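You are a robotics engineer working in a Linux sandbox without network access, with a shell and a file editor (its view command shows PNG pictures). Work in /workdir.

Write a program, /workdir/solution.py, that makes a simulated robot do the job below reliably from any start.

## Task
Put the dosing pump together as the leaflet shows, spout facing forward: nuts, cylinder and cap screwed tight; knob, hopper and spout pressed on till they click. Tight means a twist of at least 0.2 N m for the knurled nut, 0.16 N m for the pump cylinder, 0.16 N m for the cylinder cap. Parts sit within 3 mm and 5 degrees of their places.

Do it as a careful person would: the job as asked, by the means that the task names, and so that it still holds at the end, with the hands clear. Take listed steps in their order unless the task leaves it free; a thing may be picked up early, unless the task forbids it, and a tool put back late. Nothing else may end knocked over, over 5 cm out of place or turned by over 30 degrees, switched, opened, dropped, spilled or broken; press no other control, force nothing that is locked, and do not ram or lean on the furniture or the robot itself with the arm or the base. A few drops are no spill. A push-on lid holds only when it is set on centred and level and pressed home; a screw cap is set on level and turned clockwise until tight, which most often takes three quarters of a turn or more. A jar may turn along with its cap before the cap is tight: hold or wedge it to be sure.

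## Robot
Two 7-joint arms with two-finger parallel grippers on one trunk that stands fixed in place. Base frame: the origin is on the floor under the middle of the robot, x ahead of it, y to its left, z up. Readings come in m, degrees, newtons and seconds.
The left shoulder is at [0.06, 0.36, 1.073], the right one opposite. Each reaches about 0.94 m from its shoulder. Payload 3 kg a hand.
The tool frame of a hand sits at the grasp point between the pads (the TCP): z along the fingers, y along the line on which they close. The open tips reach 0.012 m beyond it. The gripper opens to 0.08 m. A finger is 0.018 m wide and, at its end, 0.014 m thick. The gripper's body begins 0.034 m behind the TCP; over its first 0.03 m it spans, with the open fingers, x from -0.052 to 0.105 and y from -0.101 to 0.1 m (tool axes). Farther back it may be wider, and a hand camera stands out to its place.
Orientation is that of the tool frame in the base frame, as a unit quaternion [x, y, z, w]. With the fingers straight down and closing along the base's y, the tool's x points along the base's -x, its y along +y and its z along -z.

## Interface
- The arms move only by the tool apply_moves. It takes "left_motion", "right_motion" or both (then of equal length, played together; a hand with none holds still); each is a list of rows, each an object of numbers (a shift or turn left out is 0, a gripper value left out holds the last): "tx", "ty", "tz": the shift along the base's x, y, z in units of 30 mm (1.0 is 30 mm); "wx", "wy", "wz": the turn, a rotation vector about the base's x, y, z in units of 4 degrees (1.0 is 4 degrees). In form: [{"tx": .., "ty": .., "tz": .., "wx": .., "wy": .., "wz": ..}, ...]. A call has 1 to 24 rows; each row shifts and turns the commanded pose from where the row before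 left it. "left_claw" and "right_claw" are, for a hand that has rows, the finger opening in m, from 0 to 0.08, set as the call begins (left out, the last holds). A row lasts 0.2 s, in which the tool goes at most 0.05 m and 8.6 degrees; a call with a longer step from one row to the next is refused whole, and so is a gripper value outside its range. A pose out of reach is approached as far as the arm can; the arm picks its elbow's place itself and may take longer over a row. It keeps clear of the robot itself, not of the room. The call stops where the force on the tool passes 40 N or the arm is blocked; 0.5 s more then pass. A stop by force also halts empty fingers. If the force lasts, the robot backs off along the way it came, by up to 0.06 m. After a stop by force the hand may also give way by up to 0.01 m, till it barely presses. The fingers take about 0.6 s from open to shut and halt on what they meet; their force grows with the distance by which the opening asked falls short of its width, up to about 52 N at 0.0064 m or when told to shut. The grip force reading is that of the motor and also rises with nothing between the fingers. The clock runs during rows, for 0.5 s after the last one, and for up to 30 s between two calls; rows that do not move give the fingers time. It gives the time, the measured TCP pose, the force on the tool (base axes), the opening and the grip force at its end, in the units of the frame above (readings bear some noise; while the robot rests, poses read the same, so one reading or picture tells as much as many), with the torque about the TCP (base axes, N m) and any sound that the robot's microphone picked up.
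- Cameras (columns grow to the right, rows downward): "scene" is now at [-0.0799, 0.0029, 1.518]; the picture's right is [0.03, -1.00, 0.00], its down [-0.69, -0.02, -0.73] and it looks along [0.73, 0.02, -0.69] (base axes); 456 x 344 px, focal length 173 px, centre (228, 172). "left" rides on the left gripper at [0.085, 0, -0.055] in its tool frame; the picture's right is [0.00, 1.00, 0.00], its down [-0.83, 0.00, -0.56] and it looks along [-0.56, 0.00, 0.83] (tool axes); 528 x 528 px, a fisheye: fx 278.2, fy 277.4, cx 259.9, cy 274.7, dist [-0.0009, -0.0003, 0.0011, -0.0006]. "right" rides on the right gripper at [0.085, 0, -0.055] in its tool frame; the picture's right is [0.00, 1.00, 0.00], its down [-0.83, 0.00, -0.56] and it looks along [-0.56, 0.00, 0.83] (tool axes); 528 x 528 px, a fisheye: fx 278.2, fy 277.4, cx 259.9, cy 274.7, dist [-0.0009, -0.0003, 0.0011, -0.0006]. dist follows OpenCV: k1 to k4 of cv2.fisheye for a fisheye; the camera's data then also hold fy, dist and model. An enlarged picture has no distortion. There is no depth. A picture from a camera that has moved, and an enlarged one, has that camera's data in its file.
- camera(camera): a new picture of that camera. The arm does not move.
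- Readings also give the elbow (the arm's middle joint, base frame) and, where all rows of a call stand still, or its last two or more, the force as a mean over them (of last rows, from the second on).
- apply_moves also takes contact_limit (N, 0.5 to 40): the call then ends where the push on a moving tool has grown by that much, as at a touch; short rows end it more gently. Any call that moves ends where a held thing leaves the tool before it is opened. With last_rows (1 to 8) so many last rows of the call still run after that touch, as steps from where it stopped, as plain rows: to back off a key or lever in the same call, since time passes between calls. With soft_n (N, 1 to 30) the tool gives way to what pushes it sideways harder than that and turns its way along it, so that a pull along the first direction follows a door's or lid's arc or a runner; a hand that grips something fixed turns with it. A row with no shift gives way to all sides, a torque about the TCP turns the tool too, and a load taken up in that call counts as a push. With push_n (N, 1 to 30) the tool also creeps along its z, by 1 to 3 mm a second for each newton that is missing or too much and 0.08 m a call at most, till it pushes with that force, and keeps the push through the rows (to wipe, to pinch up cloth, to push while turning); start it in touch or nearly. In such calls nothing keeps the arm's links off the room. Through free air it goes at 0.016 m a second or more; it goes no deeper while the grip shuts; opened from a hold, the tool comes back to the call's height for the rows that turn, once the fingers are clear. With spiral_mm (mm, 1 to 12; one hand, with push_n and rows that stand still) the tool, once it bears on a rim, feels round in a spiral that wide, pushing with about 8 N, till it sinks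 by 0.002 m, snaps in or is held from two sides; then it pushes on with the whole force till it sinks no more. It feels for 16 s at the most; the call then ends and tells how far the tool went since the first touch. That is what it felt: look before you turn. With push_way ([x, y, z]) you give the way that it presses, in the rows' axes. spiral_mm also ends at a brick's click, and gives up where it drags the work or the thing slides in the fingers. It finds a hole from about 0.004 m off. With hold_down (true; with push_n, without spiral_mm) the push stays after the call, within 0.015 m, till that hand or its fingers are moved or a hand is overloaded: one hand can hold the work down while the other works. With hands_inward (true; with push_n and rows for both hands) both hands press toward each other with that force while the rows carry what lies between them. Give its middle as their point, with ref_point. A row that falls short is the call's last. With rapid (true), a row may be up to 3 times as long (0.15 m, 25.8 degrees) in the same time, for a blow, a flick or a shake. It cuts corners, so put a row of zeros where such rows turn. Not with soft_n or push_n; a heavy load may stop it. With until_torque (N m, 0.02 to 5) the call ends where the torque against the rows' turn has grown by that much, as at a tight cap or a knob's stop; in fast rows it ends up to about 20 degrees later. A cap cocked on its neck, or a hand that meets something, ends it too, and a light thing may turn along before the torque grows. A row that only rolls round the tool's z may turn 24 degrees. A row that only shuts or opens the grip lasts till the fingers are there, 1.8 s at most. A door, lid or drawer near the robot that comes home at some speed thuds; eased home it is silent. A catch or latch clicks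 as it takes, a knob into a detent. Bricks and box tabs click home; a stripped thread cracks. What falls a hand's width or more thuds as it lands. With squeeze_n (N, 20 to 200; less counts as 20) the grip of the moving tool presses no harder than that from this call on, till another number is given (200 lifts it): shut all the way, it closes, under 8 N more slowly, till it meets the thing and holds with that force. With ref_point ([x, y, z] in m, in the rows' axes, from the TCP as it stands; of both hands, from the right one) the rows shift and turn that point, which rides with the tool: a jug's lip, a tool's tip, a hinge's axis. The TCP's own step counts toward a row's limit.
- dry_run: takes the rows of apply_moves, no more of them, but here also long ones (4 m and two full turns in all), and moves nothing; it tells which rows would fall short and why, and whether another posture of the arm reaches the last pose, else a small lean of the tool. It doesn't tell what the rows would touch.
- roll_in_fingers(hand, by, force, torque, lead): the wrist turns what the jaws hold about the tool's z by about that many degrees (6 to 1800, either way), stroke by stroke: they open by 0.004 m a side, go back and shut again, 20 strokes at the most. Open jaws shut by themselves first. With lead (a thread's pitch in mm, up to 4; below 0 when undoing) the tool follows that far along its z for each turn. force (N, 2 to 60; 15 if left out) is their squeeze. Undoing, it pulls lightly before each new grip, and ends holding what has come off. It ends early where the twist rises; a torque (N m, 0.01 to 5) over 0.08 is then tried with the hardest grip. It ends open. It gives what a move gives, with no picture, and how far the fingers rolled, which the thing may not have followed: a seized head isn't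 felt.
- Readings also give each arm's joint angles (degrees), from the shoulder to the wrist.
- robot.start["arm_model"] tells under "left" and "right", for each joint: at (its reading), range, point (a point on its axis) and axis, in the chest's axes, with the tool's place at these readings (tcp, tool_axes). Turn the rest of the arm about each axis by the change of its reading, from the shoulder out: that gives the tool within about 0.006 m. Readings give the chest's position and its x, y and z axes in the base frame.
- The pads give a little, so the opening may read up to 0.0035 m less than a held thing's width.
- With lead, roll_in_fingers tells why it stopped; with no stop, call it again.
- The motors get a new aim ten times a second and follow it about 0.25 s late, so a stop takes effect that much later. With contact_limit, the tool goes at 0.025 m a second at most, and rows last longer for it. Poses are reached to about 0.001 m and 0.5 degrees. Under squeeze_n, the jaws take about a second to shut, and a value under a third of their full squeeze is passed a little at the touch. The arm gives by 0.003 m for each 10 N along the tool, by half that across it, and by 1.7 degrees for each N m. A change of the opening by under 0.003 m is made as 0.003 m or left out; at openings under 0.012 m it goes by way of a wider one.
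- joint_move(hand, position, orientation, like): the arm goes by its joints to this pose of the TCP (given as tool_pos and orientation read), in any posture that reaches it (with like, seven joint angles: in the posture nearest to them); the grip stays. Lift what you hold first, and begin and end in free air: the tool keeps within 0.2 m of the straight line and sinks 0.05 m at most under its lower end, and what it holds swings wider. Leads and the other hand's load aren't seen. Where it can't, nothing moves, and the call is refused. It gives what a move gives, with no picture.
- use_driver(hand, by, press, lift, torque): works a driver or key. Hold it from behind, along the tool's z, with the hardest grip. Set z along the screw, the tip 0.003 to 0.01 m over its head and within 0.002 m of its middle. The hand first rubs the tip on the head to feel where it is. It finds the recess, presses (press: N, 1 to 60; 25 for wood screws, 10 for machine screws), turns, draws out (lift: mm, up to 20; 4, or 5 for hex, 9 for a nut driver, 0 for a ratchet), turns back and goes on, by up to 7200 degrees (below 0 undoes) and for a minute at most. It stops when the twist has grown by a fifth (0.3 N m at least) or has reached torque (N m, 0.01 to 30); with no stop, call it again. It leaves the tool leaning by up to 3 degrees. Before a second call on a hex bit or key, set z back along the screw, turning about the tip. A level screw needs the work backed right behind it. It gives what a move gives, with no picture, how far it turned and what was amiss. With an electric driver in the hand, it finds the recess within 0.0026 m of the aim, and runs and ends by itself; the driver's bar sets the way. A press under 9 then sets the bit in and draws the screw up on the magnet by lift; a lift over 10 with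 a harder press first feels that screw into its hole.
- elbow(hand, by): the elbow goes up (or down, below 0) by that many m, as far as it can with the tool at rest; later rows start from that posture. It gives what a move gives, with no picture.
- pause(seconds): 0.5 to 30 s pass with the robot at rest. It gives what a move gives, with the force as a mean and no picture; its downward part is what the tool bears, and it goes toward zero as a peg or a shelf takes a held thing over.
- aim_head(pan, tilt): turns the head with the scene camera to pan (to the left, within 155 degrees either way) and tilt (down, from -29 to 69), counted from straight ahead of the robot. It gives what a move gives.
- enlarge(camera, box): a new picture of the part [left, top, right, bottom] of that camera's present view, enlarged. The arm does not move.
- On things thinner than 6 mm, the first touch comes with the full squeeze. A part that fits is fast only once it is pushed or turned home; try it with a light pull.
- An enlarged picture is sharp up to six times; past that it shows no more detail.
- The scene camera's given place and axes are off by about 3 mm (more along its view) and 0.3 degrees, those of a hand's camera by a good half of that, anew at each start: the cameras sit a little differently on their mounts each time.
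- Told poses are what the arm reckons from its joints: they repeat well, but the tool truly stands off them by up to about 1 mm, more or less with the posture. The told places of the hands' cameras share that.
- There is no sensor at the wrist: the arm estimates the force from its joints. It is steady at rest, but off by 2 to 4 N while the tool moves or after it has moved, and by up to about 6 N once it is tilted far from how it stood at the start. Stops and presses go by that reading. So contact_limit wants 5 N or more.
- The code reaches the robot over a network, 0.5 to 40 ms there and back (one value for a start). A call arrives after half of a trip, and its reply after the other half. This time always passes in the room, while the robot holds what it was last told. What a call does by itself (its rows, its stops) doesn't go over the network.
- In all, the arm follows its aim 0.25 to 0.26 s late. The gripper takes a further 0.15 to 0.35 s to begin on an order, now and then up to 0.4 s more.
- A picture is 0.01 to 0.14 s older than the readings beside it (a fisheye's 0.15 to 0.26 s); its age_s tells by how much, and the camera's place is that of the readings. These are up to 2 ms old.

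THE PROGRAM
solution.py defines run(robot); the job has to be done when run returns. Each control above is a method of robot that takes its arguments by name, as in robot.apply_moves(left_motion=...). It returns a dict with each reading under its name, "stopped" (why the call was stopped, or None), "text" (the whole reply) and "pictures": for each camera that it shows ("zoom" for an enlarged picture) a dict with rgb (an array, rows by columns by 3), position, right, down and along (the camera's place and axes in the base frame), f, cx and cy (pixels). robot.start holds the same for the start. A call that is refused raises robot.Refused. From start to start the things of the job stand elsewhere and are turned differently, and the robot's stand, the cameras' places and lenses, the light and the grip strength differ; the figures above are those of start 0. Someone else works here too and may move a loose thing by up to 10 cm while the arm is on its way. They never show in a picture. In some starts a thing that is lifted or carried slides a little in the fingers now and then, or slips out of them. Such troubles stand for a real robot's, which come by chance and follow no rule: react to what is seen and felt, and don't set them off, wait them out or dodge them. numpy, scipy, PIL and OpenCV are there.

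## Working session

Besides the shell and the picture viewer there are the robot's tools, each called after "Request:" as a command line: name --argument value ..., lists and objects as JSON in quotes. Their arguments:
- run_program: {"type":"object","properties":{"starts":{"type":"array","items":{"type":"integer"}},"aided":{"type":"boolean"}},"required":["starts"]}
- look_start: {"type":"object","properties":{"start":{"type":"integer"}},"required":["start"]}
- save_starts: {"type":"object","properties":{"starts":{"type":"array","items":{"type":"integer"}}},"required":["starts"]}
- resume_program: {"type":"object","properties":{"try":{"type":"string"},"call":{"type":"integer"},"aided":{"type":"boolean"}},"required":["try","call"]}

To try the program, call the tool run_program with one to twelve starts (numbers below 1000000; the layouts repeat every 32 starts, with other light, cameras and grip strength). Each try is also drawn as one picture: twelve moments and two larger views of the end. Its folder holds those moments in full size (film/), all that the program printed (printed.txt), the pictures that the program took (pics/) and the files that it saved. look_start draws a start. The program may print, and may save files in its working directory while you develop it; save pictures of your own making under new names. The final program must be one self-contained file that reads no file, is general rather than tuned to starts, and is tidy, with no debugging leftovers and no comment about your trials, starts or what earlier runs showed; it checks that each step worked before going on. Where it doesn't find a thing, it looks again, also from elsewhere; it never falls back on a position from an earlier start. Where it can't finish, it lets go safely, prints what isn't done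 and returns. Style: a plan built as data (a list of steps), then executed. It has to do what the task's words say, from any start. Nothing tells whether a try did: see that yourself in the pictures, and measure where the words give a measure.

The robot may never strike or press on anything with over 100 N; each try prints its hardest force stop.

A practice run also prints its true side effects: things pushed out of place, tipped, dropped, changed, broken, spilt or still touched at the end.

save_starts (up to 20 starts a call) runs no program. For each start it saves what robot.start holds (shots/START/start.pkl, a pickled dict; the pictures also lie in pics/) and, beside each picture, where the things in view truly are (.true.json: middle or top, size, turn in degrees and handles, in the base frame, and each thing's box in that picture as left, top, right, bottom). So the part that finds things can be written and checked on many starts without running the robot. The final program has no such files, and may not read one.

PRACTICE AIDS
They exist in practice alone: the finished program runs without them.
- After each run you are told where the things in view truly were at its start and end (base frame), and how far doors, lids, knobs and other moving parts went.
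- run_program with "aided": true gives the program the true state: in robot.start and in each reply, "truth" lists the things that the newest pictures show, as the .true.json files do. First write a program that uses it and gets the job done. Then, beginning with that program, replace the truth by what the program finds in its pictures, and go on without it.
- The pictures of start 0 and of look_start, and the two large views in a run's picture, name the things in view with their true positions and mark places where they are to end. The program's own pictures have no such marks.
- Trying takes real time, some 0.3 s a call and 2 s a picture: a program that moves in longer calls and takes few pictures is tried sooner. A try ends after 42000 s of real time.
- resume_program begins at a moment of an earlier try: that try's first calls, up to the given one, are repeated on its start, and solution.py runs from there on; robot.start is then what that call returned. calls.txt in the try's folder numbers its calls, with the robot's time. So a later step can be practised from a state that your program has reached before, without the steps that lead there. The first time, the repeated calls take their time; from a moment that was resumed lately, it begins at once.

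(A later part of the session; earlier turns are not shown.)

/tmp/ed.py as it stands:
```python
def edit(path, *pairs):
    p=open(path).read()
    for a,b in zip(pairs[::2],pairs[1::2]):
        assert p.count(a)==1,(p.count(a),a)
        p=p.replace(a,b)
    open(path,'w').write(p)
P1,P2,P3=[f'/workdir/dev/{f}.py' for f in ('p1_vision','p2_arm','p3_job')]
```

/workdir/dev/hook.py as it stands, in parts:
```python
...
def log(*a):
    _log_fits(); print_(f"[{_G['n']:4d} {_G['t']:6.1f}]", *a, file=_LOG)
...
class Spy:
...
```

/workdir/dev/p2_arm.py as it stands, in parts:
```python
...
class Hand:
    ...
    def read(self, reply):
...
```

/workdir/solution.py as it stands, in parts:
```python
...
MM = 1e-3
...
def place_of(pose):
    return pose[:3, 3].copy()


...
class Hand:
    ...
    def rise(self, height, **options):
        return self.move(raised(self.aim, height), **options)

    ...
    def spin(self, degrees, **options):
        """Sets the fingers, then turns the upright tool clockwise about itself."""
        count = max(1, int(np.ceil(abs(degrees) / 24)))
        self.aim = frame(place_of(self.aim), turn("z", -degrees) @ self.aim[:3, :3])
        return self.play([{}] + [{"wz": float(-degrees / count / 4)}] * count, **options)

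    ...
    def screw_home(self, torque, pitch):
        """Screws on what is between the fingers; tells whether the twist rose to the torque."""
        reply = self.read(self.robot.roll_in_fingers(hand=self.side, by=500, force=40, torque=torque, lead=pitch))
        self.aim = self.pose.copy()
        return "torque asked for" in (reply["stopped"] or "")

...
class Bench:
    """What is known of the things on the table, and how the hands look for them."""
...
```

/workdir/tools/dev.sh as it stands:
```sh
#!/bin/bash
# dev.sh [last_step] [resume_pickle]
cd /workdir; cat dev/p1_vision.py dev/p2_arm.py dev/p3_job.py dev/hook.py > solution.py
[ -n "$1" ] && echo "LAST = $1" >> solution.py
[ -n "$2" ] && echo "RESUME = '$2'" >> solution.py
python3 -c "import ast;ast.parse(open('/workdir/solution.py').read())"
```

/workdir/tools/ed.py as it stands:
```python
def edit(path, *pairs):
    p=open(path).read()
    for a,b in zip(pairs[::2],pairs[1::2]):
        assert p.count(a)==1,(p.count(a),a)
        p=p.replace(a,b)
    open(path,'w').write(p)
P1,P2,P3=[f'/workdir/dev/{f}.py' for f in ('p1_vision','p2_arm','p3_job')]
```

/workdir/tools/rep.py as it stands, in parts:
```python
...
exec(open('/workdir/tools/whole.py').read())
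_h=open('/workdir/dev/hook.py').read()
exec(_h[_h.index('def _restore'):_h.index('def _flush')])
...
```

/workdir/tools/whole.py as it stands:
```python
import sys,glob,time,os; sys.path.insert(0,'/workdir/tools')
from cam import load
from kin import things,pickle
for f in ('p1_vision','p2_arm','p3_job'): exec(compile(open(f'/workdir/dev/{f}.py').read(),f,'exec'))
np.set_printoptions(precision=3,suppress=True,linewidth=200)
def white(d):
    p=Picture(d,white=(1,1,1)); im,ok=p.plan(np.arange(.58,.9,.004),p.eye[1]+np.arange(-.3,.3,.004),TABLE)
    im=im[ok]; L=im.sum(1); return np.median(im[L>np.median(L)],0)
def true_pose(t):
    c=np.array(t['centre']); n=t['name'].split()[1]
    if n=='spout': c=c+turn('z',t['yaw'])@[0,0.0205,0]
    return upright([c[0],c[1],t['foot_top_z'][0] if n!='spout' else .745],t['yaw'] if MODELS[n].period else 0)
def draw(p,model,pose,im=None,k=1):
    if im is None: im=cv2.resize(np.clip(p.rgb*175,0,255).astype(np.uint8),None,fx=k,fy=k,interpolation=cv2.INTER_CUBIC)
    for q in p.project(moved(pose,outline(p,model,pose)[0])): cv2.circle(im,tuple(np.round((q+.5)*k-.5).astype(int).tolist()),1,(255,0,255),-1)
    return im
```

View /workdir/runs/049_start69/film.png

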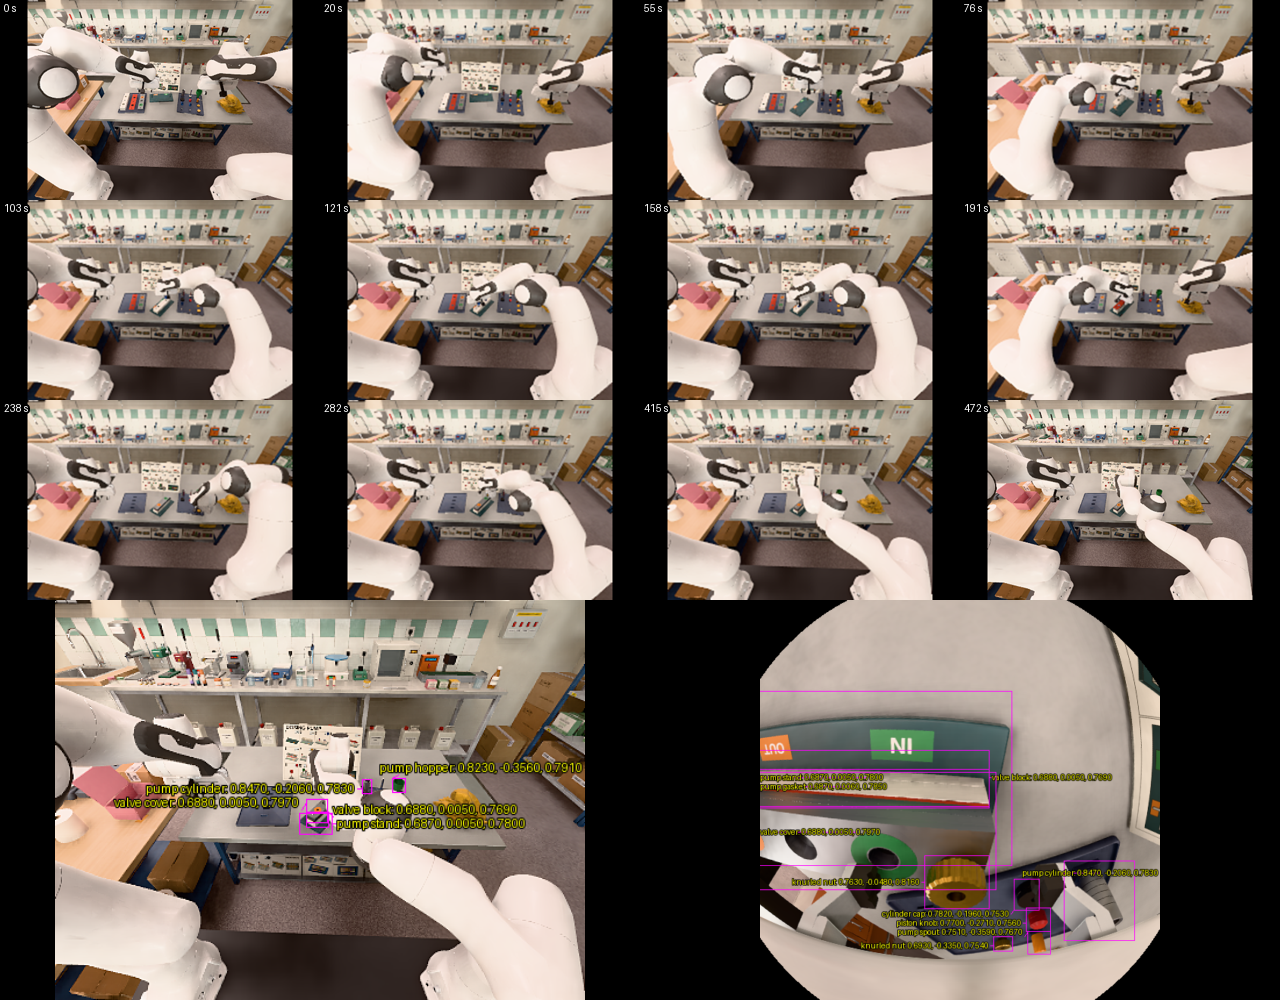

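View /workdir/runs/049_start72/film.png

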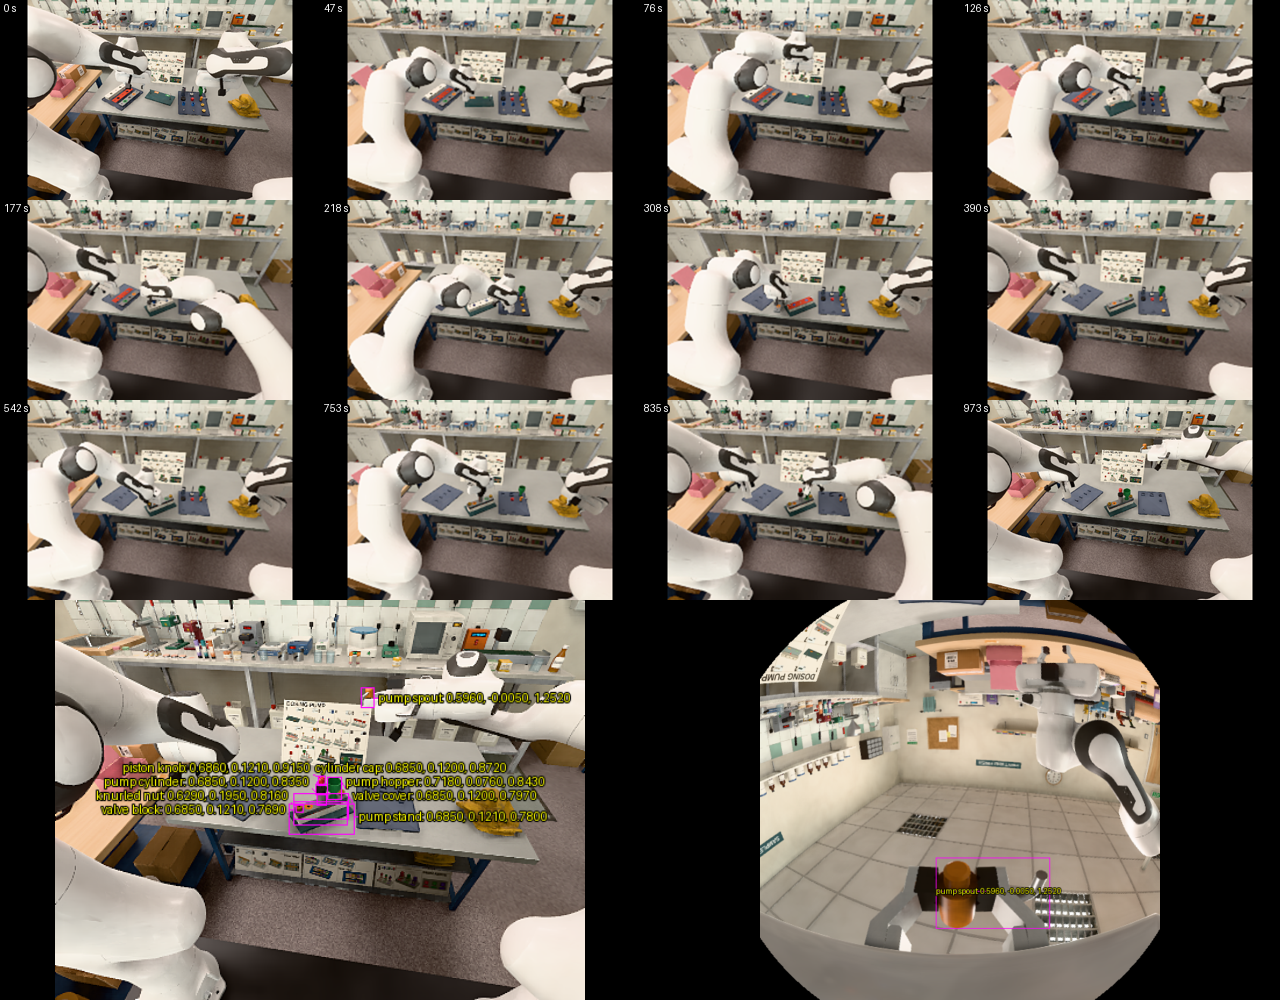

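View /workdir/runs/049_start78/film.png

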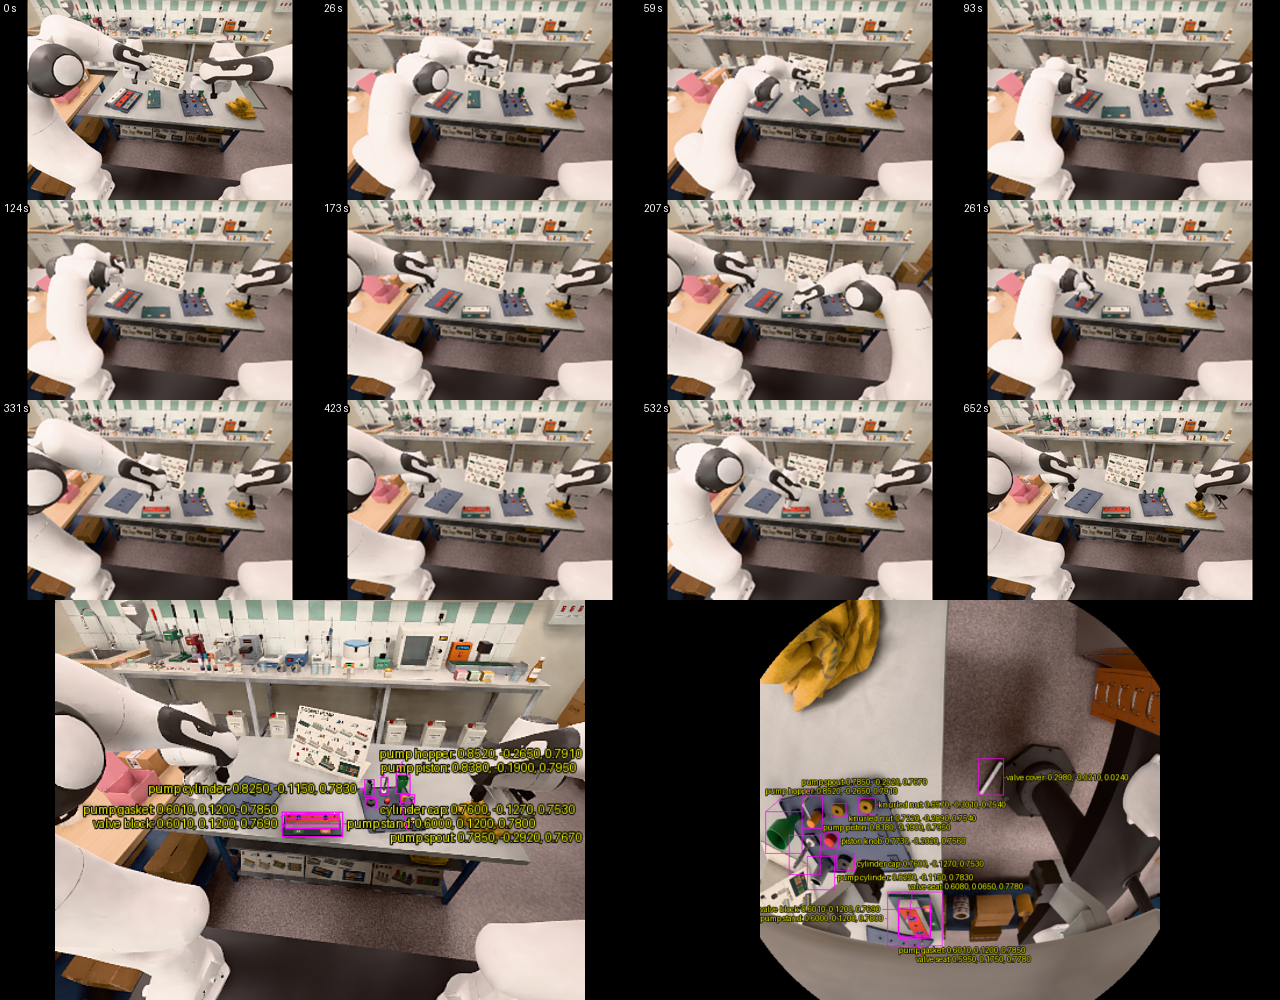

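```bash
cd /workdir; sed -n 168,200p runs/049_start69/calls.txt | tr '\n' ';'; echo; echo; sed -n 425,482p runs/049_start72/calls.txt | tr '\n' ';'; echo; echo; sed -n 135,175p runs/049_start78/calls.txt | tr '\n' ';'
```

```text
168 244.9 s apply_moves;169 246.0 s apply_moves;170 246.9 s apply_moves;171 248.2 s apply_moves;172 250.0 s apply_moves;173 250.0 s enlarge;174 251.1 s apply_moves;175 252.2 s apply_moves;176 254.9 s apply_moves;177 259.2 s apply_moves;178 263.3 s apply_moves;179 267.6 s apply_moves;180 271.0 s apply_moves;181 274.5 s apply_moves;182 277.6 s apply_moves;183 282.1 s apply_moves;184 285.3 s apply_moves;185 289.4 s apply_moves;186 293.5 s apply_moves;187 297.7 s apply_moves;188 301.8 s apply_moves;189 305.6 s apply_moves;190 309.6 s apply_moves;191 313.2 s apply_moves;192 316.3 s apply_moves;193 321.4 s apply_moves;194 323.5 s apply_moves;195 387.8 s roll_in_fingers;196 415.4 s roll_in_fingers;197 445.6 s roll_in_fingers;198 446.8 s apply_moves;199 447.9 s apply_moves;200 448.7 s apply_moves;

425 857.6 s enlarge;426 859.2 s enlarge;427 863.3 s apply_moves;428 866.6 s apply_moves;429 866.7 s enlarge;430 868.2 s apply_moves;431 870.0 s apply_moves;432 871.3 s apply_moves;433 872.5 s apply_moves;434 875.6 s apply_moves;435 877.4 s apply_moves;436 879.5 s apply_moves;437 880.7 s apply_moves;438 881.8 s apply_moves;439 883.4 s apply_moves;440 885.0 s apply_moves;441 885.0 s enlarge;442 890.2 s apply_moves;443 890.2 s enlarge;444 908.9 s apply_moves;445 909.0 s enlarge;446 909.8 s apply_moves;447 912.1 s apply_moves;448 913.6 s apply_moves;449 914.8 s apply_moves;450 920.5 s apply_moves;451 921.6 s apply_moves;452 924.2 s apply_moves;453 926.3 s apply_moves;454 927.2 s apply_moves;455 929.7 s apply_moves;456 932.0 s apply_moves;457 933.0 s apply_moves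;458 935.5 s apply_moves;459 937.8 s apply_moves;460 938.7 s apply_moves;461 941.2 s apply_moves;462 943.5 s apply_moves;463 944.4 s apply_moves;464 947.0 s apply_moves;465 948.3 s apply_moves;466 949.2 s apply_moves;467 951.7 s apply_moves;468 953.0 s apply_moves;469 954.0 s apply_moves;470 956.5 s apply_moves;471 957.8 s apply_moves;472 958.7 s apply_moves;473 961.2 s apply_moves;474 962.5 s apply_moves;475 963.4 s apply_moves;476 966.0 s apply_moves;477 967.3 s apply_moves;478 968.2 s apply_moves;479 970.7 s apply_moves;480 971.7 s apply_moves;481 972.6 s apply_moves;

135 240.0 s apply_moves;136 243.3 s apply_moves;137 243.3 s enlarge;138 243.6 s enlarge;139 245.1 s apply_moves;140 246.0 s apply_moves;141 247.1 s apply_moves;142 248.4 s apply_moves;143 248.4 s enlarge;144 248.7 s enlarge;145 252.9 s apply_moves;146 255.7 s apply_moves;147 255.7 s enlarge;148 257.1 s apply_moves;149 258.8 s apply_moves;150 261.1 s apply_moves;151 262.2 s apply_moves;152 266.1 s apply_moves;153 266.1 s enlarge;154 266.4 s enlarge;155 268.0 s apply_moves;156 268.9 s apply_moves;157 270.1 s apply_moves;158 270.1 s enlarge;159 271.1 s apply_moves;160 276.0 s apply_moves;161 276.9 s apply_moves;162 276.9 s enlarge;163 278.3 s apply_moves;164 278.4 s enlarge;165 279.3 s apply_moves;166 284.2 s apply_moves;167 285.2 s apply_moves;168 285.2 s enlarge;169 286.4 s apply_moves;170 286.4 s enlarge;171 287.9 s apply_moves;172 289.6 s apply_moves;173 289.6 s enlarge;174 290.2 s enlarge;175 293.8 s apply_moves;
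```

```bash
cd /workdir; cat dev/hook.py; cat tools/lg.sh; cat tools/ik.py
```

```text
# ================================================================ development hook (not part of the final program)
import os, pickle, time as _time
np.set_printoptions(precision=4, suppress=True, linewidth=200)
_LOG = open("log.txt", "w", buffering=1)
_G = dict(n=0, t=0.0, truth=None, pic=0, bench=None, fits=[], picture=None, depth=0)
print_ = print
def log(*a):
    _log_fits(); print_(f"[{_G['n']:4d} {_G['t']:6.1f}]", *a, file=_LOG)
def _mm(v, d=1): return np.round(np.asarray(v, float) / MM, d).tolist()

class Spy:
    def __init__(self, robot): self._r = robot; self.start = robot.start; self.Refused = robot.Refused
    def __getattr__(self, name):
        f = getattr(self._r, name)
        def call(**kw):
            _G['n'] += 1
            try: reply = f(**kw)
            except self.Refused as e:
                log('REFUSED', name, e); raise
            if 'truth' in reply and name in ('camera', 'enlarge'): _G['truth'] = reply['truth']
            if name in ('camera', 'enlarge'):
                _G['data'] = reply['pictures']['zoom' if name == 'enlarge' else kw['camera']]
                return reply
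            t0, _G['t'] = _G['t'], reply.get('t', _G['t'])
            side = kw.get('hand') or ('left' if 'left_motion' in kw else 'right')
            rows = kw.get(side + '_motion', [])
            opts = {k.replace(side + '_', ''): (round(v, 4) if isinstance(v, float) else v) for k, v in kw.items() if not k.endswith('_motion') and k != 'hand'}
            pose = frame(reply[side + '_tool_pos'], Rotation.from_quat(reply[side + '_orientation']).as_matrix())
            extra = [l[:260] for l in reply['text'].split('\n') if l.strip() and not l.startswith(('t:', 'left_', 'right_', 'left joints', 'right joints', 'chest', 'head'))]
            log(f"  {side[0].upper()} {name[:5]} r{len(rows)} dt{_G['t'] - t0:.1f}", opts or '', _mm(pose[:3, 3]), f"y{heading(pose):.0f} l{lean_of(pose):.0f} q7 {reply[side + '_joint angles'][6]:.0f} ez{reply[side + '_elbow'][2]:.2f}",
                'F', reply[side + '_force'], f"T{reply[side + '_wrist_torque'][2]:.2f}", f"w{reply[side + '_width'] / MM:.1f}", *extra)
            return reply
        return call

def _state(b):
    P = lambda p: (p.kind, p.pose.copy(), p.fast, p.stray, p.doubted, p.holder and p.holder.side)
    return dict(stand=b.stand, loose=[P(p) for p in b.loose], fitted=[P(p) for p in b.fitted], last_seen=dict(b.last_seen), trays=dict(b.trays), front=b.front, back=b.back, snags=list(b.snags), terraces=list(b.terraces), stand_moved=b.stand_moved,
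                busy=b.busy and b.busy.side,
                hands=[dict({k: v for k, v in h.__dict__.items() if k not in ('robot', 'bench', 'lens', 'load')}, lens=dict(h.lens.__dict__, rgb=np.zeros((528, 528, 0))),
                            load=h.load and (P(h.load.part), h.load.grip, h.load.goal, h.load.width)) for h in b.hands])
def _restore(robot, s):
    b = Bench.__new__(Bench); hs = []
    for d in s['hands']:
        h = Hand.__new__(Hand); h.__dict__.update(d); h.robot, h.bench = robot, b
        h.lens = Picture.__new__(Picture); h.lens.__dict__.update(d['lens'])
        h.load = d['load'] and Load(Part(*d['load'][0][:5]), d['load'][1], (d['load'][3:] or [h.width])[0], d['load'][2]); h.parked = d.get('parked', d['side'] != s['busy']); hs.append(h)
    b.hands = b.left, b.right = tuple(hs)
    b.busy = s['busy'] and getattr(b, s['busy'])
    b.stand, b.last_seen, b.trays, b.front = s['stand'], s['last_seen'], s['trays'], s['front']
    b.back = s.get('back', 0.95)
    b.snags, b.stand_moved, b.terraces = s.get('snags', []), s.get('stand_moved', False), s.get('terraces', [])
    b.loose, b.fitted = ([Part(*p[:4], len(p) > 4 and p[4] is True, getattr(b, p[5]) if len(p) > 5 and p[5] else None) for p in s[k]] for k in ('loose', 'fitted'))
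    return b

def _flush():
    _log_fits()
    p = _G['picture']
    if p is None: return
    im = np.clip(p.rgb * 175, 0, 255).astype(np.uint8)[:, :, ::-1].copy()
    raw = im.copy()
    for model, seen, points in _G['fits']:
        for q in p.project(points): cv2.circle(im, tuple(np.round(q).astype(int).tolist()), 1, (255, 0, 255) if seen.support > .3 else (0, 200, 255), -1)
    cv2.imwrite(f"v/{_G['pic']:03d}.jpg", im, [1, 85])
    _G['picture'], _G['fits'] = None, []

def _watch(name):
    old = getattr(Hand, name)
    def new(self, *a):
        _flush()
        p = old(self, *a)
        _G['pic'] += 1; _G['picture'] = p
        d = dict(_G['data']); d['rgb'] = cv2.imencode('.png', np.asarray(d['rgb']), [16, 1])[1]
        pickle.dump(dict(data=d, pose=p.pose, side=self.side, state=_state(_G['bench']), truth=_G['truth'], n=_G['n']), open(f"v/{_G['pic']:03d}.pkl", 'wb'))
        log(f"picture {_G['pic']} {self.side} {name} f{p.focal[0]:.0f}")
        return p
    setattr(Hand, name, new)
_watch('view'); _watch('closeup')

def _true(kind, near):
    ts = [t for t in _G['truth'] or [] if t['name'].split()[-1].rstrip('0123456789_') == kind or t['name'].split()[1:2] == [kind]]
    return min(ts, key=lambda t: apart(t['centre'], near)) if ts else None
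def _against(kind, pose):
    t = _true(kind, place_of(pose))
    if t is None: return ''
    m = MODELS[kind]
    c = moved(pose, (0, -0.0205 if kind == 'spout' else 0, m.height / 2))
    return f"| err {_mm(c[:2] - t['centre'][:2])} z {_mm(pose[2, 3] - t['foot_top_z'][0])} yaw {wrapped(yaw_of(pose) - t['yaw'], m.period) if m.period else 0:.1f} tilt {t.get('tilt')}"

_fit = fit
_BEST = {}
def _log_fits():
    for kind, (score, text, drawn) in _BEST.items():
        print_(f"[{_G['n']:4d} {_G['t']:6.1f}]", text, file=_LOG)
        p, model, seen = drawn
        if _G['picture'] is not None and p.rgb is _G['picture'].rgb:
            _G['fits'].append((model, seen, moved(seen.pose, outline(p, model, seen.pose)[0])))
    _BEST.clear()
def fit(pictures, model, guess, spread=None, slide=3 * MM, axes=None):
    seen = _fit(pictures, model, guess, spread, slide, axes)
    if _G['depth'] >= 10: return seen
    picture = pictures[-1]
    kind = next((k for k, m in MODELS.items() if m.shapes is model.shapes), None)
    if kind is None and model.shapes[0] is MODELS['stand']: kind = 'stand'
    score = seen.score if _G['depth'] else seen.support
    if (score > 0.2 or not _G['depth']) and score >= _BEST.get(kind, [0])[0]:
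        _BEST[kind] = (score, f"    fit {kind} sup {seen.support:.2f} col {seen.colour:.2f} m {seen.merit:.0f} at {_mm(place_of(seen.pose))} yaw {yaw_of(seen.pose):.1f} tilt {tilt_of(seen.pose):.1f} shift {_mm(place_of(seen.pose) - place_of(guess))} "
                       + (_against(kind, seen.pose) if kind and kind != 'tray' else ''), (picture, model, seen))
    return seen
def _deep(f):
    def g(*a, **k):
        _G['depth'] += 1
        try: return f(*a, **k)
        finally: _G['depth'] -= 1
    return g
detect = _deep(detect)
_detect_stray = detect_stray
def _true_stray(kind, model, pose):
    c = moved(pose, (0, -0.0205 if kind == 'spout' else 0, model.height / 2))
    t = _true(kind, c)
    return '| no truth' if t is None else f"| err {_mm(c - t['centre'], 0)} tilt {t.get('tilt')}"
def detect_stray(pictures, model, area, floor, is_new, count):
    _G['depth'] += 10; t = _time.process_time()
    try: found = _detect_stray(pictures, model, area, floor, is_new, count)
    finally: _G['depth'] -= 10
    kind, seen = next(k for k, m in MODELS.items() if m is model), best(found, 'merit')
    if found:
        log(f"    fit stray {kind} x{len(pictures)} m {sorted((round(s.merit) for s in found), reverse=True)} sup {seen.support:.2f} col {seen.colour:.2f} mid {_mm(middle_of(model, seen.pose), 0)} tilt {tilt_of(seen.pose):.0f}",
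            _true_stray(kind, model, seen.pose), f"cpu {_time.process_time() - t:.1f}")
        _G['fits'].append((model, seen, moved(seen.pose, outline(pictures[-1], model, seen.pose)[0])))
    return found
_best_move, _set_down, _choose = best_move, set_down, Mount.choose
def best_move(bench, part, may_offer=False):
    t = _time.process_time(); r = _best_move(bench, part, may_offer)
    log(f"plan move {part.kind} tilt {tilt_of(part.pose):.0f} at {_mm(middle_of(part.model, part.pose), 0)} cost {r[0]:.1f}",
        r[1] and f"{r[1].side} lean {lean_of(part.pose @ r[2]):.0f} heading {heading(part.pose @ r[2]):.0f} waist {r[2][2, 3] / MM:.0f} skew {np.degrees(np.arcsin(r[2][2, 1])):.0f} {r[3].__name__}", f"cpu {_time.process_time() - t:.1f}")
    return r
def set_down(bench, hand):
    log('set down', hand.load.part.kind); _set_down(bench, hand); log('is down', _mm(place_of(bench.loose[0].pose), 0), f"tilt {tilt_of(bench.loose[0].pose):.0f}")
def _choose_logged(self, bench, part):
    r = _choose(self, bench, part); log(f"plan mount {part.kind} tilt {tilt_of(part.pose):.0f} cost {r[0]:.1f}"); return r
Mount.choose = _choose_logged

_print = print
def print(*a, **k):
    if not str(a[0]).startswith(('Done', 'Not done')) or 'spout' in str(a[0]): _print(*[str(x)[:130] for x in a], **k)
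    if 'file' not in k: log('>>>', *a)

_carry_out = carry_out
def carry_out(step, bench, refused):
    _G['bench'] = bench
    index = next(i for i, s in enumerate(_FULL) if s is step)
    pickle.dump(dict(_state(bench), step=index, n=_G['n']), open(f"s{index:02d}.pkl", 'wb'))
    log(f"=== step {index}: {step}   cpu {_time.process_time():.0f} wall {_time.time() - _G['t0']:.0f}")
    return _carry_out(step, bench, refused)

_FULL, _run, _Bench = list(PLAN), run, Bench
def run(robot):
    global Bench
    os.makedirs('v', exist_ok=True); _G['t0'] = _time.time()
    spy = Spy(robot)
    if RESUME:
        s = pickle.load(open(RESUME, 'rb')); _G['n'] = s['n']
        b = _restore(spy, s); Bench = lambda robot: b
        PLAN[:] = PLAN[s['step']:LAST]
    else:
        PLAN[:] = PLAN[:LAST]
    try: _run(spy)
    finally:
        _flush(); log(f"end cpu {_time.process_time():.0f} wall {_time.time() - _G['t0']:.0f}")
RESUME, LAST = None, None
#!/bin/bash
# lg.sh run first_step [last_step] [maxlines]
a=$2; b=$((${3:-$2}+1))
awk -v a="=== step $a:" -v b="=== step $b:" 'index($0,a){p=1} index($0,b){p=0} p' /workdir/runs/$1/log.txt | sed -E 's/ stops so far[^s]*st at [0-9]+ N//; s/stopped in row ([0-9]+) \([a-z]+ hand\): the force on the tool changed.*/STOP-contact r\1/; s/; the commanded pose is now.*//; s/\(the readings are from.*//; s/ apply / /; s/ ez[0-9.]+//; s/^\[ *([0-9]+) +([0-9]+)\.[0-9]\] +/\1 /; s/contact_limit/cl/; s/squeeze_n/sq/; s/[{}'"'"']//g; s/ col 0.00//; s/ tilt 0$//; s/, /,/g; s/ (left|right) (closeup|view) f[0-9]+//' | awk '/picture/{pic=$3; next} {if(pic!="" && /fit/){printf "p%s ",pic; pic=""} print}' | cut -c1-${W:-210} | head -${4:-200}
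exec(open('/workdir/tools/whole.py').read())
from scipy.optimize import least_squares
S=pickle.load(open('/workdir/shots/0/start.pkl','rb'))
def fk(side,q,pts=False):
    a=S['arm_model'][side]; T=np.eye(4); P=[]
    for p,ax,at,v in zip(a['point'],a['axis'],a['at'],q):
        R=Rotation.from_rotvec(np.radians(v-at)*np.array(ax)/np.linalg.norm(ax)).as_matrix()
        P.append(moved(T,p)+[0,0,1.073])
        T=T@frame(np.array(p)-R@p,R)
    T=frame((0,0,1.073))@T@frame(a['tcp'],np.array(a['tool_axes']).T)
    return (T,np.array(P)) if pts else T
def ik(side,goal,q0=None,w=0.002):
    a=S['arm_model'][side]; q0=np.array(a['at'] if q0 is None else q0,float); lo,hi=np.array(a['range']).T
    def f(q):
        s,r=difference(fk(side,q),goal); return np.r_[s*1000,r*3,w*(q-q0)*[3,1,3,1,1,1,1],]
    r=least_squares(f,np.clip(q0,lo+.1,hi-.1),bounds=(lo,hi),max_nfev=60)
    return r.x,np.linalg.norm(r.fun[:6])
if __name__=='__main__':
  for place in [(0.66,-0.25,0.79),(0.75,-0.2,0.79)]:
   for lean in (-45,-68):
    print(place,lean)
    for hd in range(-180,180,20):
        q=None; roll=wrapped(hd-45-10)
        for l in np.linspace(0,lean,4):
            if q is None: q=[10,30,0,90,0,60,np.clip(-roll-45,-205,115)]
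            g=frame(place,pointing(hd,l)); q,e=ik('right',g,q)
        T,P=fk('right',q,True)
        print(f'  hd {hd:4d} roll {roll:4.0f} err {e:5.1f}',np.round(q).astype(int),'wrist',P[5],'elbow z',round(P[3,2],2))
```

```bash
cd /workdir; cat > /tmp/e.py <<'E'
exec(open('/workdir/tools/ed.py').read())
edit('/workdir/dev/hook.py', """ez{reply[side + '_elbow'][2]:.2f}",""", """ez{reply[side + '_elbow'][2]:.2f} Q<{','.join(f'{v:.0f}' for v in reply[side + '_joint angles'][:6])}>",""")
edit('/workdir/tools/lg.sh', "s/ ez[0-9.]+//;", "'\"${Q:-s/ ez[0-9.]+//; s/ Q<[^>]*>//;}\"'")
E
python3 /tmp/e.py; tools/dev.sh; for r in runs/04[578]_*; do echo -n "$r: "; grep -o "ez[0-9.]*" $r/log.txt | sed 's/ez//' | sort -n | awk '{a[NR]=$1} END{print a[1], a[int(NR/20)], a[int(NR/2)]}' | tr '\n' ' '; grep -c "out of reach" $r/log.txt; done; grep -h "out of reach" runs/04[0-8]_*/log.txt | cut -c1-420 | head
```

```text
runs/045_start44:   1.19 0
runs/045_start45:   1.20 0
runs/045_start46:   1.24 0
runs/045_start47:   1.22 0
runs/045_start48:   1.20 0
runs/045_start49:   1.23 0
runs/045_start50:   1.22 0
runs/045_start51:   1.25 0
runs/047_start52:   1.23 0
runs/047_start53:   1.19 0
runs/047_start54:   1.23 0
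runs/047_start55:   1.17 0
runs/047_start56:   1.21 0
runs/047_start57:   1.17 0
runs/047_start58:   1.19 0
runs/047_start59:   1.25 0
runs/048_start60:   1.19 0
runs/048_start61:   1.20 0
runs/048_start62:   1.21 0
runs/048_start63:   1.23 0
runs/048_start64:   1.26 0
runs/048_start65:   1.20 0
runs/048_start66:   1.25 0
runs/048_start67:   1.23 0
```

Request:
run_program --starts '[69,72,78,74]' --aided true

```text
start 69: the program ran to its end; ended at 731 s after 399 calls; force stops 0; side effects: none; picture: runs/050_start69/film.png
truly, at the start (base frame, m): pump stand middle [0.81, 0.02, 0.78], turned 95.0 degrees; valve block middle [0.729, 0.372, 0.76], turned 2.0 degrees; pump gasket middle [0.732, 0.291, 0.758], turned 2.0 degrees; valve cover middle [0.734, 0.21, 0.755], turned 2.0 degrees; valve seat middle [0.717, -0.185, 0.757], turned -99.0 degrees; valve ball middle [0.652, -0.175, 0.753], turned -99.0 degrees; valve seat middle [0.705, -0.26, 0.757], turned -99.0 degrees; valve ball middle [0.64, -0.25, 0.753], turned -99.0 degrees; pump piston middle [0.835, -0.281, 0.795], turned -99.0 degrees; knurled nut middle [0.628, -0.325, 0.754], turned -99.0 degrees; knurled nut middle [0.693, -0.335, 0.754], turned -99.0 degrees; pump cylinder middle [0.847, -0.206, 0.783], turned -99.0 degrees; cylinder cap middle [0.782, -0.196, 0.753], turned -99.0 degrees; piston knob middle [0.77, -0.271, 0.756], turned -99.0 degrees; pump hopper middle [0.823, -0.356, 0.791], turned -99.0 degrees; pump spout middle [0.751, -0.359, 0.767], turned -9.0 degrees
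truly, at the end (base frame, m): pump stand middle [0.686, 0.008, 0.78], turned 146.0 degrees; valve block middle [0.686, 0.008, 0.769], turned -34.0 degrees; pump gasket middle [0.687, 0.008, 0.785], turned -34.0 degrees; valve cover middle [0.687, 0.008, 0.797], turned 146.0 degrees; valve seat middle [0.641, 0.039, 0.778], turned -71.0 degrees; valve ball middle [0.733, -0.022, 0.78], turned -88.0 degrees; valve seat middle [0.732, -0.022, 0.778], turned -88.0 degrees; valve ball middle [0.642, 0.039, 0.78], turned -74.0 degrees; pump piston middle [0.687, 0.008, 0.862], turned -75.0 degrees; knurled nut middle [0.763, -0.045, 0.816], turned -95.0 degrees; knurled nut middle [0.609, 0.06, 0.816], turned -74.0 degrees; pump cylinder middle [0.687, 0.008, 0.835], turned -73.0 degrees; cylinder cap middle [0.687, 0.008, 0.872], turned -90.0 degrees; piston knob middle [0.687, 0.008, 0.915], turned -73.0 degrees; pump hopper middle [0.733, -0.023, 0.843], turned -73.0 degrees; pump spout middle [0.654, 0.055, 0.819], turned 144.0 degrees
Done: setting the spout in on the OUT side, turning it to face forward, pressing it on

start 72: the program ran to its end; ended at 1157 s after 554 calls; force stops 0; side effects: none; picture: runs/050_start72/film.png
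truly, at the start (base frame, m): pump stand middle [0.795, 0.14, 0.78], turned 74.0 degrees; valve block middle [0.804, 0.542, 0.76], turned -25.0 degrees; pump gasket middle [0.77, 0.468, 0.758], turned -25.0 degrees; valve cover middle [0.737, 0.394, 0.755], turned -25.0 degrees; valve seat middle [0.732, -0.063, 0.757], turned -87.0 degrees; valve ball middle [0.666, -0.067, 0.753], turned -87.0 degrees; valve seat middle [0.736, -0.139, 0.757], turned -87.0 degrees; valve ball middle [0.67, -0.142, 0.753], turned -87.0 degrees; pump piston middle [0.868, -0.133, 0.795], turned -87.0 degrees; knurled nut middle [0.674, -0.218, 0.754], turned -87.0 degrees; knurled nut middle [0.74, -0.215, 0.754], turned -87.0 degrees; pump cylinder middle [0.864, -0.057, 0.783], turned -87.0 degrees; cylinder cap middle [0.798, -0.06, 0.753], turned -87.0 degrees; piston knob middle [0.802, -0.136, 0.756], turned -87.0 degrees; pump hopper middle [0.872, -0.209, 0.791], turned -87.0 degrees; pump spout middle [0.801, -0.227, 0.767], turned 3.0 degrees
truly, at the end (base frame, m): pump stand middle [0.719, 0.113, 0.78], turned 105.0 degrees; valve block middle [0.72, 0.113, 0.769], turned -75.0 degrees; pump gasket middle [0.719, 0.112, 0.785], turned -75.0 degrees; valve cover middle [0.72, 0.113, 0.797], turned 105.0 degrees; valve seat middle [0.706, 0.166, 0.778], turned -79.0 degrees; valve ball middle [0.706, 0.166, 0.78], turned -81.0 degrees; valve seat middle [0.734, 0.06, 0.778], turned -75.0 degrees; valve ball middle [0.733, 0.06, 0.78], turned -69.0 degrees; pump piston middle [0.72, 0.113, 0.862], turned -76.0 degrees; knurled nut middle [0.696, 0.203, 0.816], turned -95.0 degrees; knurled nut middle [0.743, 0.023, 0.816], turned -98.0 degrees; pump cylinder middle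 [0.72, 0.113, 0.835], turned -72.0 degrees; cylinder cap middle [0.72, 0.113, 0.872], turned -46.0 degrees; piston knob middle [0.72, 0.113, 0.915], turned -27.0 degrees; pump hopper middle [0.734, 0.06, 0.843], turned -57.0 degrees; pump spout middle [0.726, 0.17, 0.819], turned 103.0 degrees
Setback in setting the seat in on the OUT side: the seat is not where it was
Done: setting the spout in on the OUT side, turning it to face forward, pressing it on

start 78: the program ran to its end; ended at 930 s after 477 calls; force stops 0; side effects: none; picture: runs/050_start78/film.png
truly, at the start (base frame, m): pump stand middle [0.765, 0.162, 0.78], turned -173.0 degrees; valve block middle [0.748, 0.511, 0.76], turned -16.0 degrees; pump gasket middle [0.725, 0.433, 0.758], turned -16.0 degrees; valve cover middle [0.702, 0.355, 0.755], turned -16.0 degrees; valve seat middle [0.695, -0.139, 0.757], turned -80.0 degrees; valve ball middle [0.63, -0.151, 0.753], turned -80.0 degrees; valve seat middle [0.708, -0.214, 0.757], turned -80.0 degrees; valve ball middle [0.644, -0.226, 0.753], turned -80.0 degrees; pump piston middle [0.838, -0.19, 0.795], turned -80.0 degrees; knurled nut middle [0.657, -0.301, 0.754], turned -80.0 degrees; knurled nut middle [0.722, -0.289, 0.754], turned -80.0 degrees; pump cylinder middle [0.825, -0.115, 0.783], turned -80.0 degrees; cylinder cap middle [0.76, -0.127, 0.753], turned -80.0 degrees; piston knob middle [0.773, -0.202, 0.756], turned -80.0 degrees; pump hopper middle [0.852, -0.265, 0.791], turned -80.0 degrees; pump spout middle [0.785, -0.292, 0.767], turned 10.0 degrees
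truly, at the end (base frame, m): pump stand middle [0.6, 0.12, 0.78], turned -83.0 degrees; valve block middle [0.6, 0.12, 0.769], turned -83.0 degrees; pump gasket middle [0.6, 0.12, 0.785], turned -83.0 degrees; valve cover middle [0.6, 0.12, 0.797], turned -83.0 degrees; valve seat middle [0.593, 0.174, 0.778], turned -58.0 degrees; valve ball middle [0.606, 0.066, 0.78], turned -59.0 degrees; valve seat middle [0.606, 0.066, 0.778], turned -58.0 degrees; valve ball middle [0.593, 0.175, 0.78], turned -46.0 degrees; pump piston middle [0.6, 0.12, 0.862], turned -60.0 degrees; knurled nut middle [0.588, 0.212, 0.816], turned -66.0 degrees; knurled nut middle [0.612, 0.027, 0.816], turned -81.0 degrees; pump cylinder middle [0.6, 0.12, 0.835], turned -59.0 degrees; cylinder cap middle [0.6, 0.12, 0.872], turned -61.0 degrees; piston knob middle [0.6, 0.12, 0.915], turned -59.0 degrees; pump hopper middle [0.593, 0.175, 0.843], turned -73.0 degrees; pump spout middle [0.586, 0.063, 0.819], turned -83.0 degrees
Setback in setting the spout in on the OUT side, turning it to face forward, pressing it on: the spout didn't go in
Setback in setting the spout in on the OUT side, turning it to face forward, pressing it on: the spout can't be made out in the fi
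Done: setting the spout in on the OUT side, turning it to face forward, pressing it on

start 74: the program ran to its end; ended at 811 s after 410 calls; force stops 0; side effects: none; picture: runs/050_start74/film.png
truly, at the start (base frame, m): pump stand middle [0.801, 0.004, 0.78], turned 78.0 degrees; valve block middle [0.768, 0.39, 0.76], turned -2.0 degrees; pump gasket middle [0.765, 0.309, 0.758], turned -2.0 degrees; valve cover middle [0.762, 0.228, 0.755], turned -2.0 degrees; valve seat middle [0.721, -0.212, 0.757], turned -98.0 degrees; valve ball middle [0.656, -0.204, 0.753], turned -98.0 degrees; valve seat middle [0.711, -0.288, 0.757], turned -98.0 degrees; valve ball middle [0.646, -0.279, 0.753], turned -98.0 degrees; pump piston middle [0.842, -0.305, 0.795], turned -98.0 degrees; knurled nut middle [0.636, -0.354, 0.754], turned -98.0 degrees; knurled nut middle [0.701, -0.363, 0.754], turned -98.0 degrees; pump cylinder middle [0.852, -0.23, 0.783], turned -98.0 degrees; cylinder cap middle [0.787, -0.221, 0.753], turned -98.0 degrees; piston knob middle [0.777, -0.296, 0.756], turned -98.0 degrees; pump hopper middle [0.832, -0.38, 0.791], turned -98.0 degrees; pump spout middle [0.76, -0.386, 0.767], turned -8.0 degrees
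truly, at the end (base frame, m): pump stand middle [0.658, -0.032, 0.78], turned 41.0 degrees; valve block middle [0.658, -0.031, 0.769], turned 41.0 degrees; pump gasket middle [0.658, -0.031, 0.785], turned 41.0 degrees; valve cover middle [0.658, -0.032, 0.797], turned 41.0 degrees; valve seat middle [0.699, 0.005, 0.778], turned -88.0 degrees; valve ball middle [0.617, -0.067, 0.78], turned -86.0 degrees; valve seat middle [0.617, -0.067, 0.778], turned -72.0 degrees; valve ball middle [0.7, 0.005, 0.78], turned -72.0 degrees; pump piston middle [0.658, -0.031, 0.862], turned -71.0 degrees; knurled nut middle [0.588, -0.093, 0.816], turned -94.0 degrees; knurled nut middle [0.729, 0.03, 0.816], turned -89.0 degrees; pump cylinder middle [0.658, -0.032, 0.835], turned -72.0 degrees; cylinder cap middle [0.658, -0.032, 0.872], turned -86.0 degrees; piston knob middle [0.658, -0.031, 0.915], turned -72.0 degrees; pump hopper middle [0.616, -0.068, 0.843], turned -71.0 degrees; pump spout middle [0.712, -0.011, 0.819], turned 39.0 degrees
Done: setting the spout in on the OUT side, turning it to face forward, pressing it on
```

```bash
cd /workdir; cat > dev/x23.py <<'E'

def run(robot):
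    spy = Spy(robot); b = Bench.__new__(Bench)
    class H(Hand):
        def __init__(self, robot, side):
            self.robot, self.side, self.sign = robot, side, 1 if side == 'left' else -1
            self.shoulder = np.array([0.06, 0.36 * self.sign, 1.073]); self.clicked = False; self.load = None
            self.read(robot.start); self.aim = self.pose.copy()
    hand = H(spy, 'right')
    log(robot.start['right_joint angles'], robot.start['right_elbow'], place_of(hand.pose))
    opening = 0.037
    back = hand.wrist - 132
    try:
        for _ in range(9):
            hand.spin(back, claw=opening); back = -264
            if hand.spin(264, claw=0, squeeze_n=22, until_torque=0.45): break
        hand.spin(hand.wrist, claw=opening)
        hand.screw_home(0.5, 1.25)
        hand.rise(40 * MM, claw=opening, still=2)
    except Setback as e: log(e)
E
tools/dev.sh; cat dev/x23.py >> solution.py; Q=" " W=190 tools/lg.sh 050_start69 9 9 60 | grep -v fit | tail -28
```

```text
179 R r2 dt1.2 cl: 9 [764.1,-43.9,833.9] y-19 l0 q7 45 ez1.17 Q<22,58,3,63,-4,59> F [-1.1,-1.6,2.1] T0.07 w27.0
180 R r1 dt1.1 claw: 0.037 [764.0,-43.9,832.6] y-19 l0 q7 45 ez1.17 Q<22,58,3,63,-4,59> F [-1.0,-0.6,0.4] T0.08 w36.9
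181 R r4 dt1.3  [764.0,-43.7,867.9] y-19 l0 q7 45 ez1.19 Q<22,55,3,63,-3,61> F [-1.0,-2.6,-1.6] T-0.22 w36.9
182 R r5 dt1.8 claw: 0.037 [764.2,-43.8,859.0] y-20 l0 q7 46 ez1.18 Q<22,56,3,63,-3,61> F [-1.9,-3.1,0.1] T0.02 w36.9
184 R r1 dt1.2  [764.2,-43.9,849.4] y-20 l0 q7 46 ez1.18 Q<22,57,3,63,-3,60> F [-0.3,-2.0,0.4] T0.00 w36.9
185 R r3 dt1.2  [763.8,-43.8,823.6] y-20 l0 q7 46 ez1.16 Q<22,59,3,63,-3,58> F [-0.1,-2.5,0.8] T0.08 w36.9
186 R r11 dt2.7 claw: 0.037 [764.3,-43.8,824.6] y-157 l0 q7 -164 ez1.14 Q<3,66,37,60,-38,64> F [-0.2,-1.2,0.7] T-0.13 w36.9
187 R r12 dt3.6 sq: 22,until_torque: 0.45,claw: 0.0 [763.0,-42.9,823.2] y-61 l0 q7 84 ez1.16 Q<26,59,-3,63,3,58> F [-1.6,-0.8,-0.7] T-0.02 w27.3
188 R r12 dt3.1 claw: 0.037 [764.1,-44.1,823.4] y-157 l-0 q7 -164 ez1.14 Q<3,66,38,61,-38,64> F [0.8,-1.9,-0.5] T-0.09 w37.5
189 R r12 dt3.9 sq: 22,until_torque: 0.45,claw: 0.0 [763.1,-43.3,823.0] y-61 l0 q7 84 ez1.16 Q<26,60,-2,62,2,58> F [-3.1,-3.5,0.1] T0.10 w26.4
190 R r12 dt3.4 claw: 0.037 [764.4,-43.4,824.5] y-157 l0 q7 -165 ez1.14 Q<4,66,36,60,-37,64> F [-0.3,-3.4,0.0] T-0.11 w37.2
191 R r12 dt4.1 sq: 22,until_torque: 0.45,claw: 0.0 [763.3,-42.8,823.4] y-61 l-0 q7 84 ez1.16 Q<26,60,-3,62,3,58> F [-8.1,-1.3,-0.3] T-0.07 w27.6
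192 R r12 dt3.8 claw: 0.037 [765.0,-43.6,824.5] y-157 l0 q7 -165 ez1.14 Q<4,66,36,60,-36,64> F [1.3,-1.6,-0.8] T-0.16 w37.5
193 R r12 dt4.3 sq: 22,until_torque: 0.45,claw: 0.0 [763.1,-43.4,823.3] y-62 l0 q7 84 ez1.16 Q<27,60,-4,62,4,58> F [-3.1,-2.8,1.2] T-0.03 w27.3
194 R r12 dt3.8 claw: 0.037 [764.6,-43.9,824.0] y-156 l0 q7 -166 ez1.14 Q<4,66,35,61,-36,64> F [-1.8,-1.6,-0.2] T-0.10 w37.5
195 R r12 dt3.5 sq: 22,until_torque: 0.45,claw: 0.0 [763.0,-43.1,823.0] y-61 l0 q7 84 ez1.16 Q<27,60,-5,63,5,58> F [-4.3,-0.9,0.3] T-0.02 w26.4
196 R r12 dt3.5 claw: 0.037 [764.4,-44.3,823.5] y-157 l0 q7 -165 ez1.14 Q<4,65,34,61,-35,63> F [0.1,-1.4,-0.9] T-0.09 w37.5
197 R r12 dt4.1 sq: 22,until_torque: 0.45,claw: 0.0 [764.0,-45.1,822.5] y-61 l0 q7 83 ez1.16 Q<27,60,-5,62,5,58> F [-0.7,-4.1,0.3] T-0.13 w26.1
198 R r12 dt3.4 claw: 0.037 [764.3,-43.9,823.8] y-157 l0 q7 -165 ez1.14 Q<4,65,34,60,-35,64> F [1.5,-1.2,-0.2] T-0.11 w37.2
199 R r12 dt4.4 sq: 22,until_torque: 0.45,claw: 0.0 [764.0,-44.7,822.9] y-62 l0 q7 83 ez1.16 Q<28,60,-5,62,5,58> F [0.1,-4.6,1.0] T0.02 w26.1
200 R r12 dt3.3 claw: 0.037 [764.7,-43.3,824.1] y-157 l0 q7 -165 ez1.14 Q<4,66,36,60,-37,64> F [-0.2,-2.1,-0.9] T-0.01 w37.2
201 R r12 dt4.3 sq: 22,until_torque: 0.45,claw: 0.0 [764.0,-44.3,823.0] y-61 l0 q7 83 ez1.16 Q<28,60,-6,62,6,58> F [-6.1,-6.1,0.2] T0.00 w26.1
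202 R r12 dt3.5 claw: 0.037 [764.9,-44.0,824.4] y-157 l-0 q7 -166 ez1.14 Q<5,65,34,61,-35,63> F [0.1,-1.7,-1.0] T-0.01 w37.2
203 R r12 dt4.2 sq: 22,until_torque: 0.45,claw: 0.0 [764.1,-45.3,823.7] y-61 l0 q7 83 ez1.16 Q<28,60,-6,63,6,58> F [-4.2,-6.8,1.3] T0.20 w27.0
204 R r7 dt2.7 claw: 0.037 [764.4,-44.1,823.6] y67 l0 q7 -36 ez1.16 Q<15,60,14,62,-15,59> F [-0.6,-3.0,0.2] T0.01 w36.9
205 R roll_ r0 dt12.5 by: 500,force: 40,torque: 0.5,lead: 1.25 [763.6,-43.9,824.5] y49 l-0 q7 -20 ez1.16 Q<17,60,12,62,-12,59> F [-1.0,-2.4,0.6] T-0.08 w42.0 fingers rolled: 12.0 strokes: 2 
206 R r4 dt1.3 claw: 0.037 [763.5,-43.4,864.7] y49 l-0 q7 -20 ez1.18 Q<17,56,12,63,-11,62> F [0.9,-2.2,-0.2] T-0.14 w36.9
208 >>> Done: setting the nut in on the IN side,screwing it tight
```

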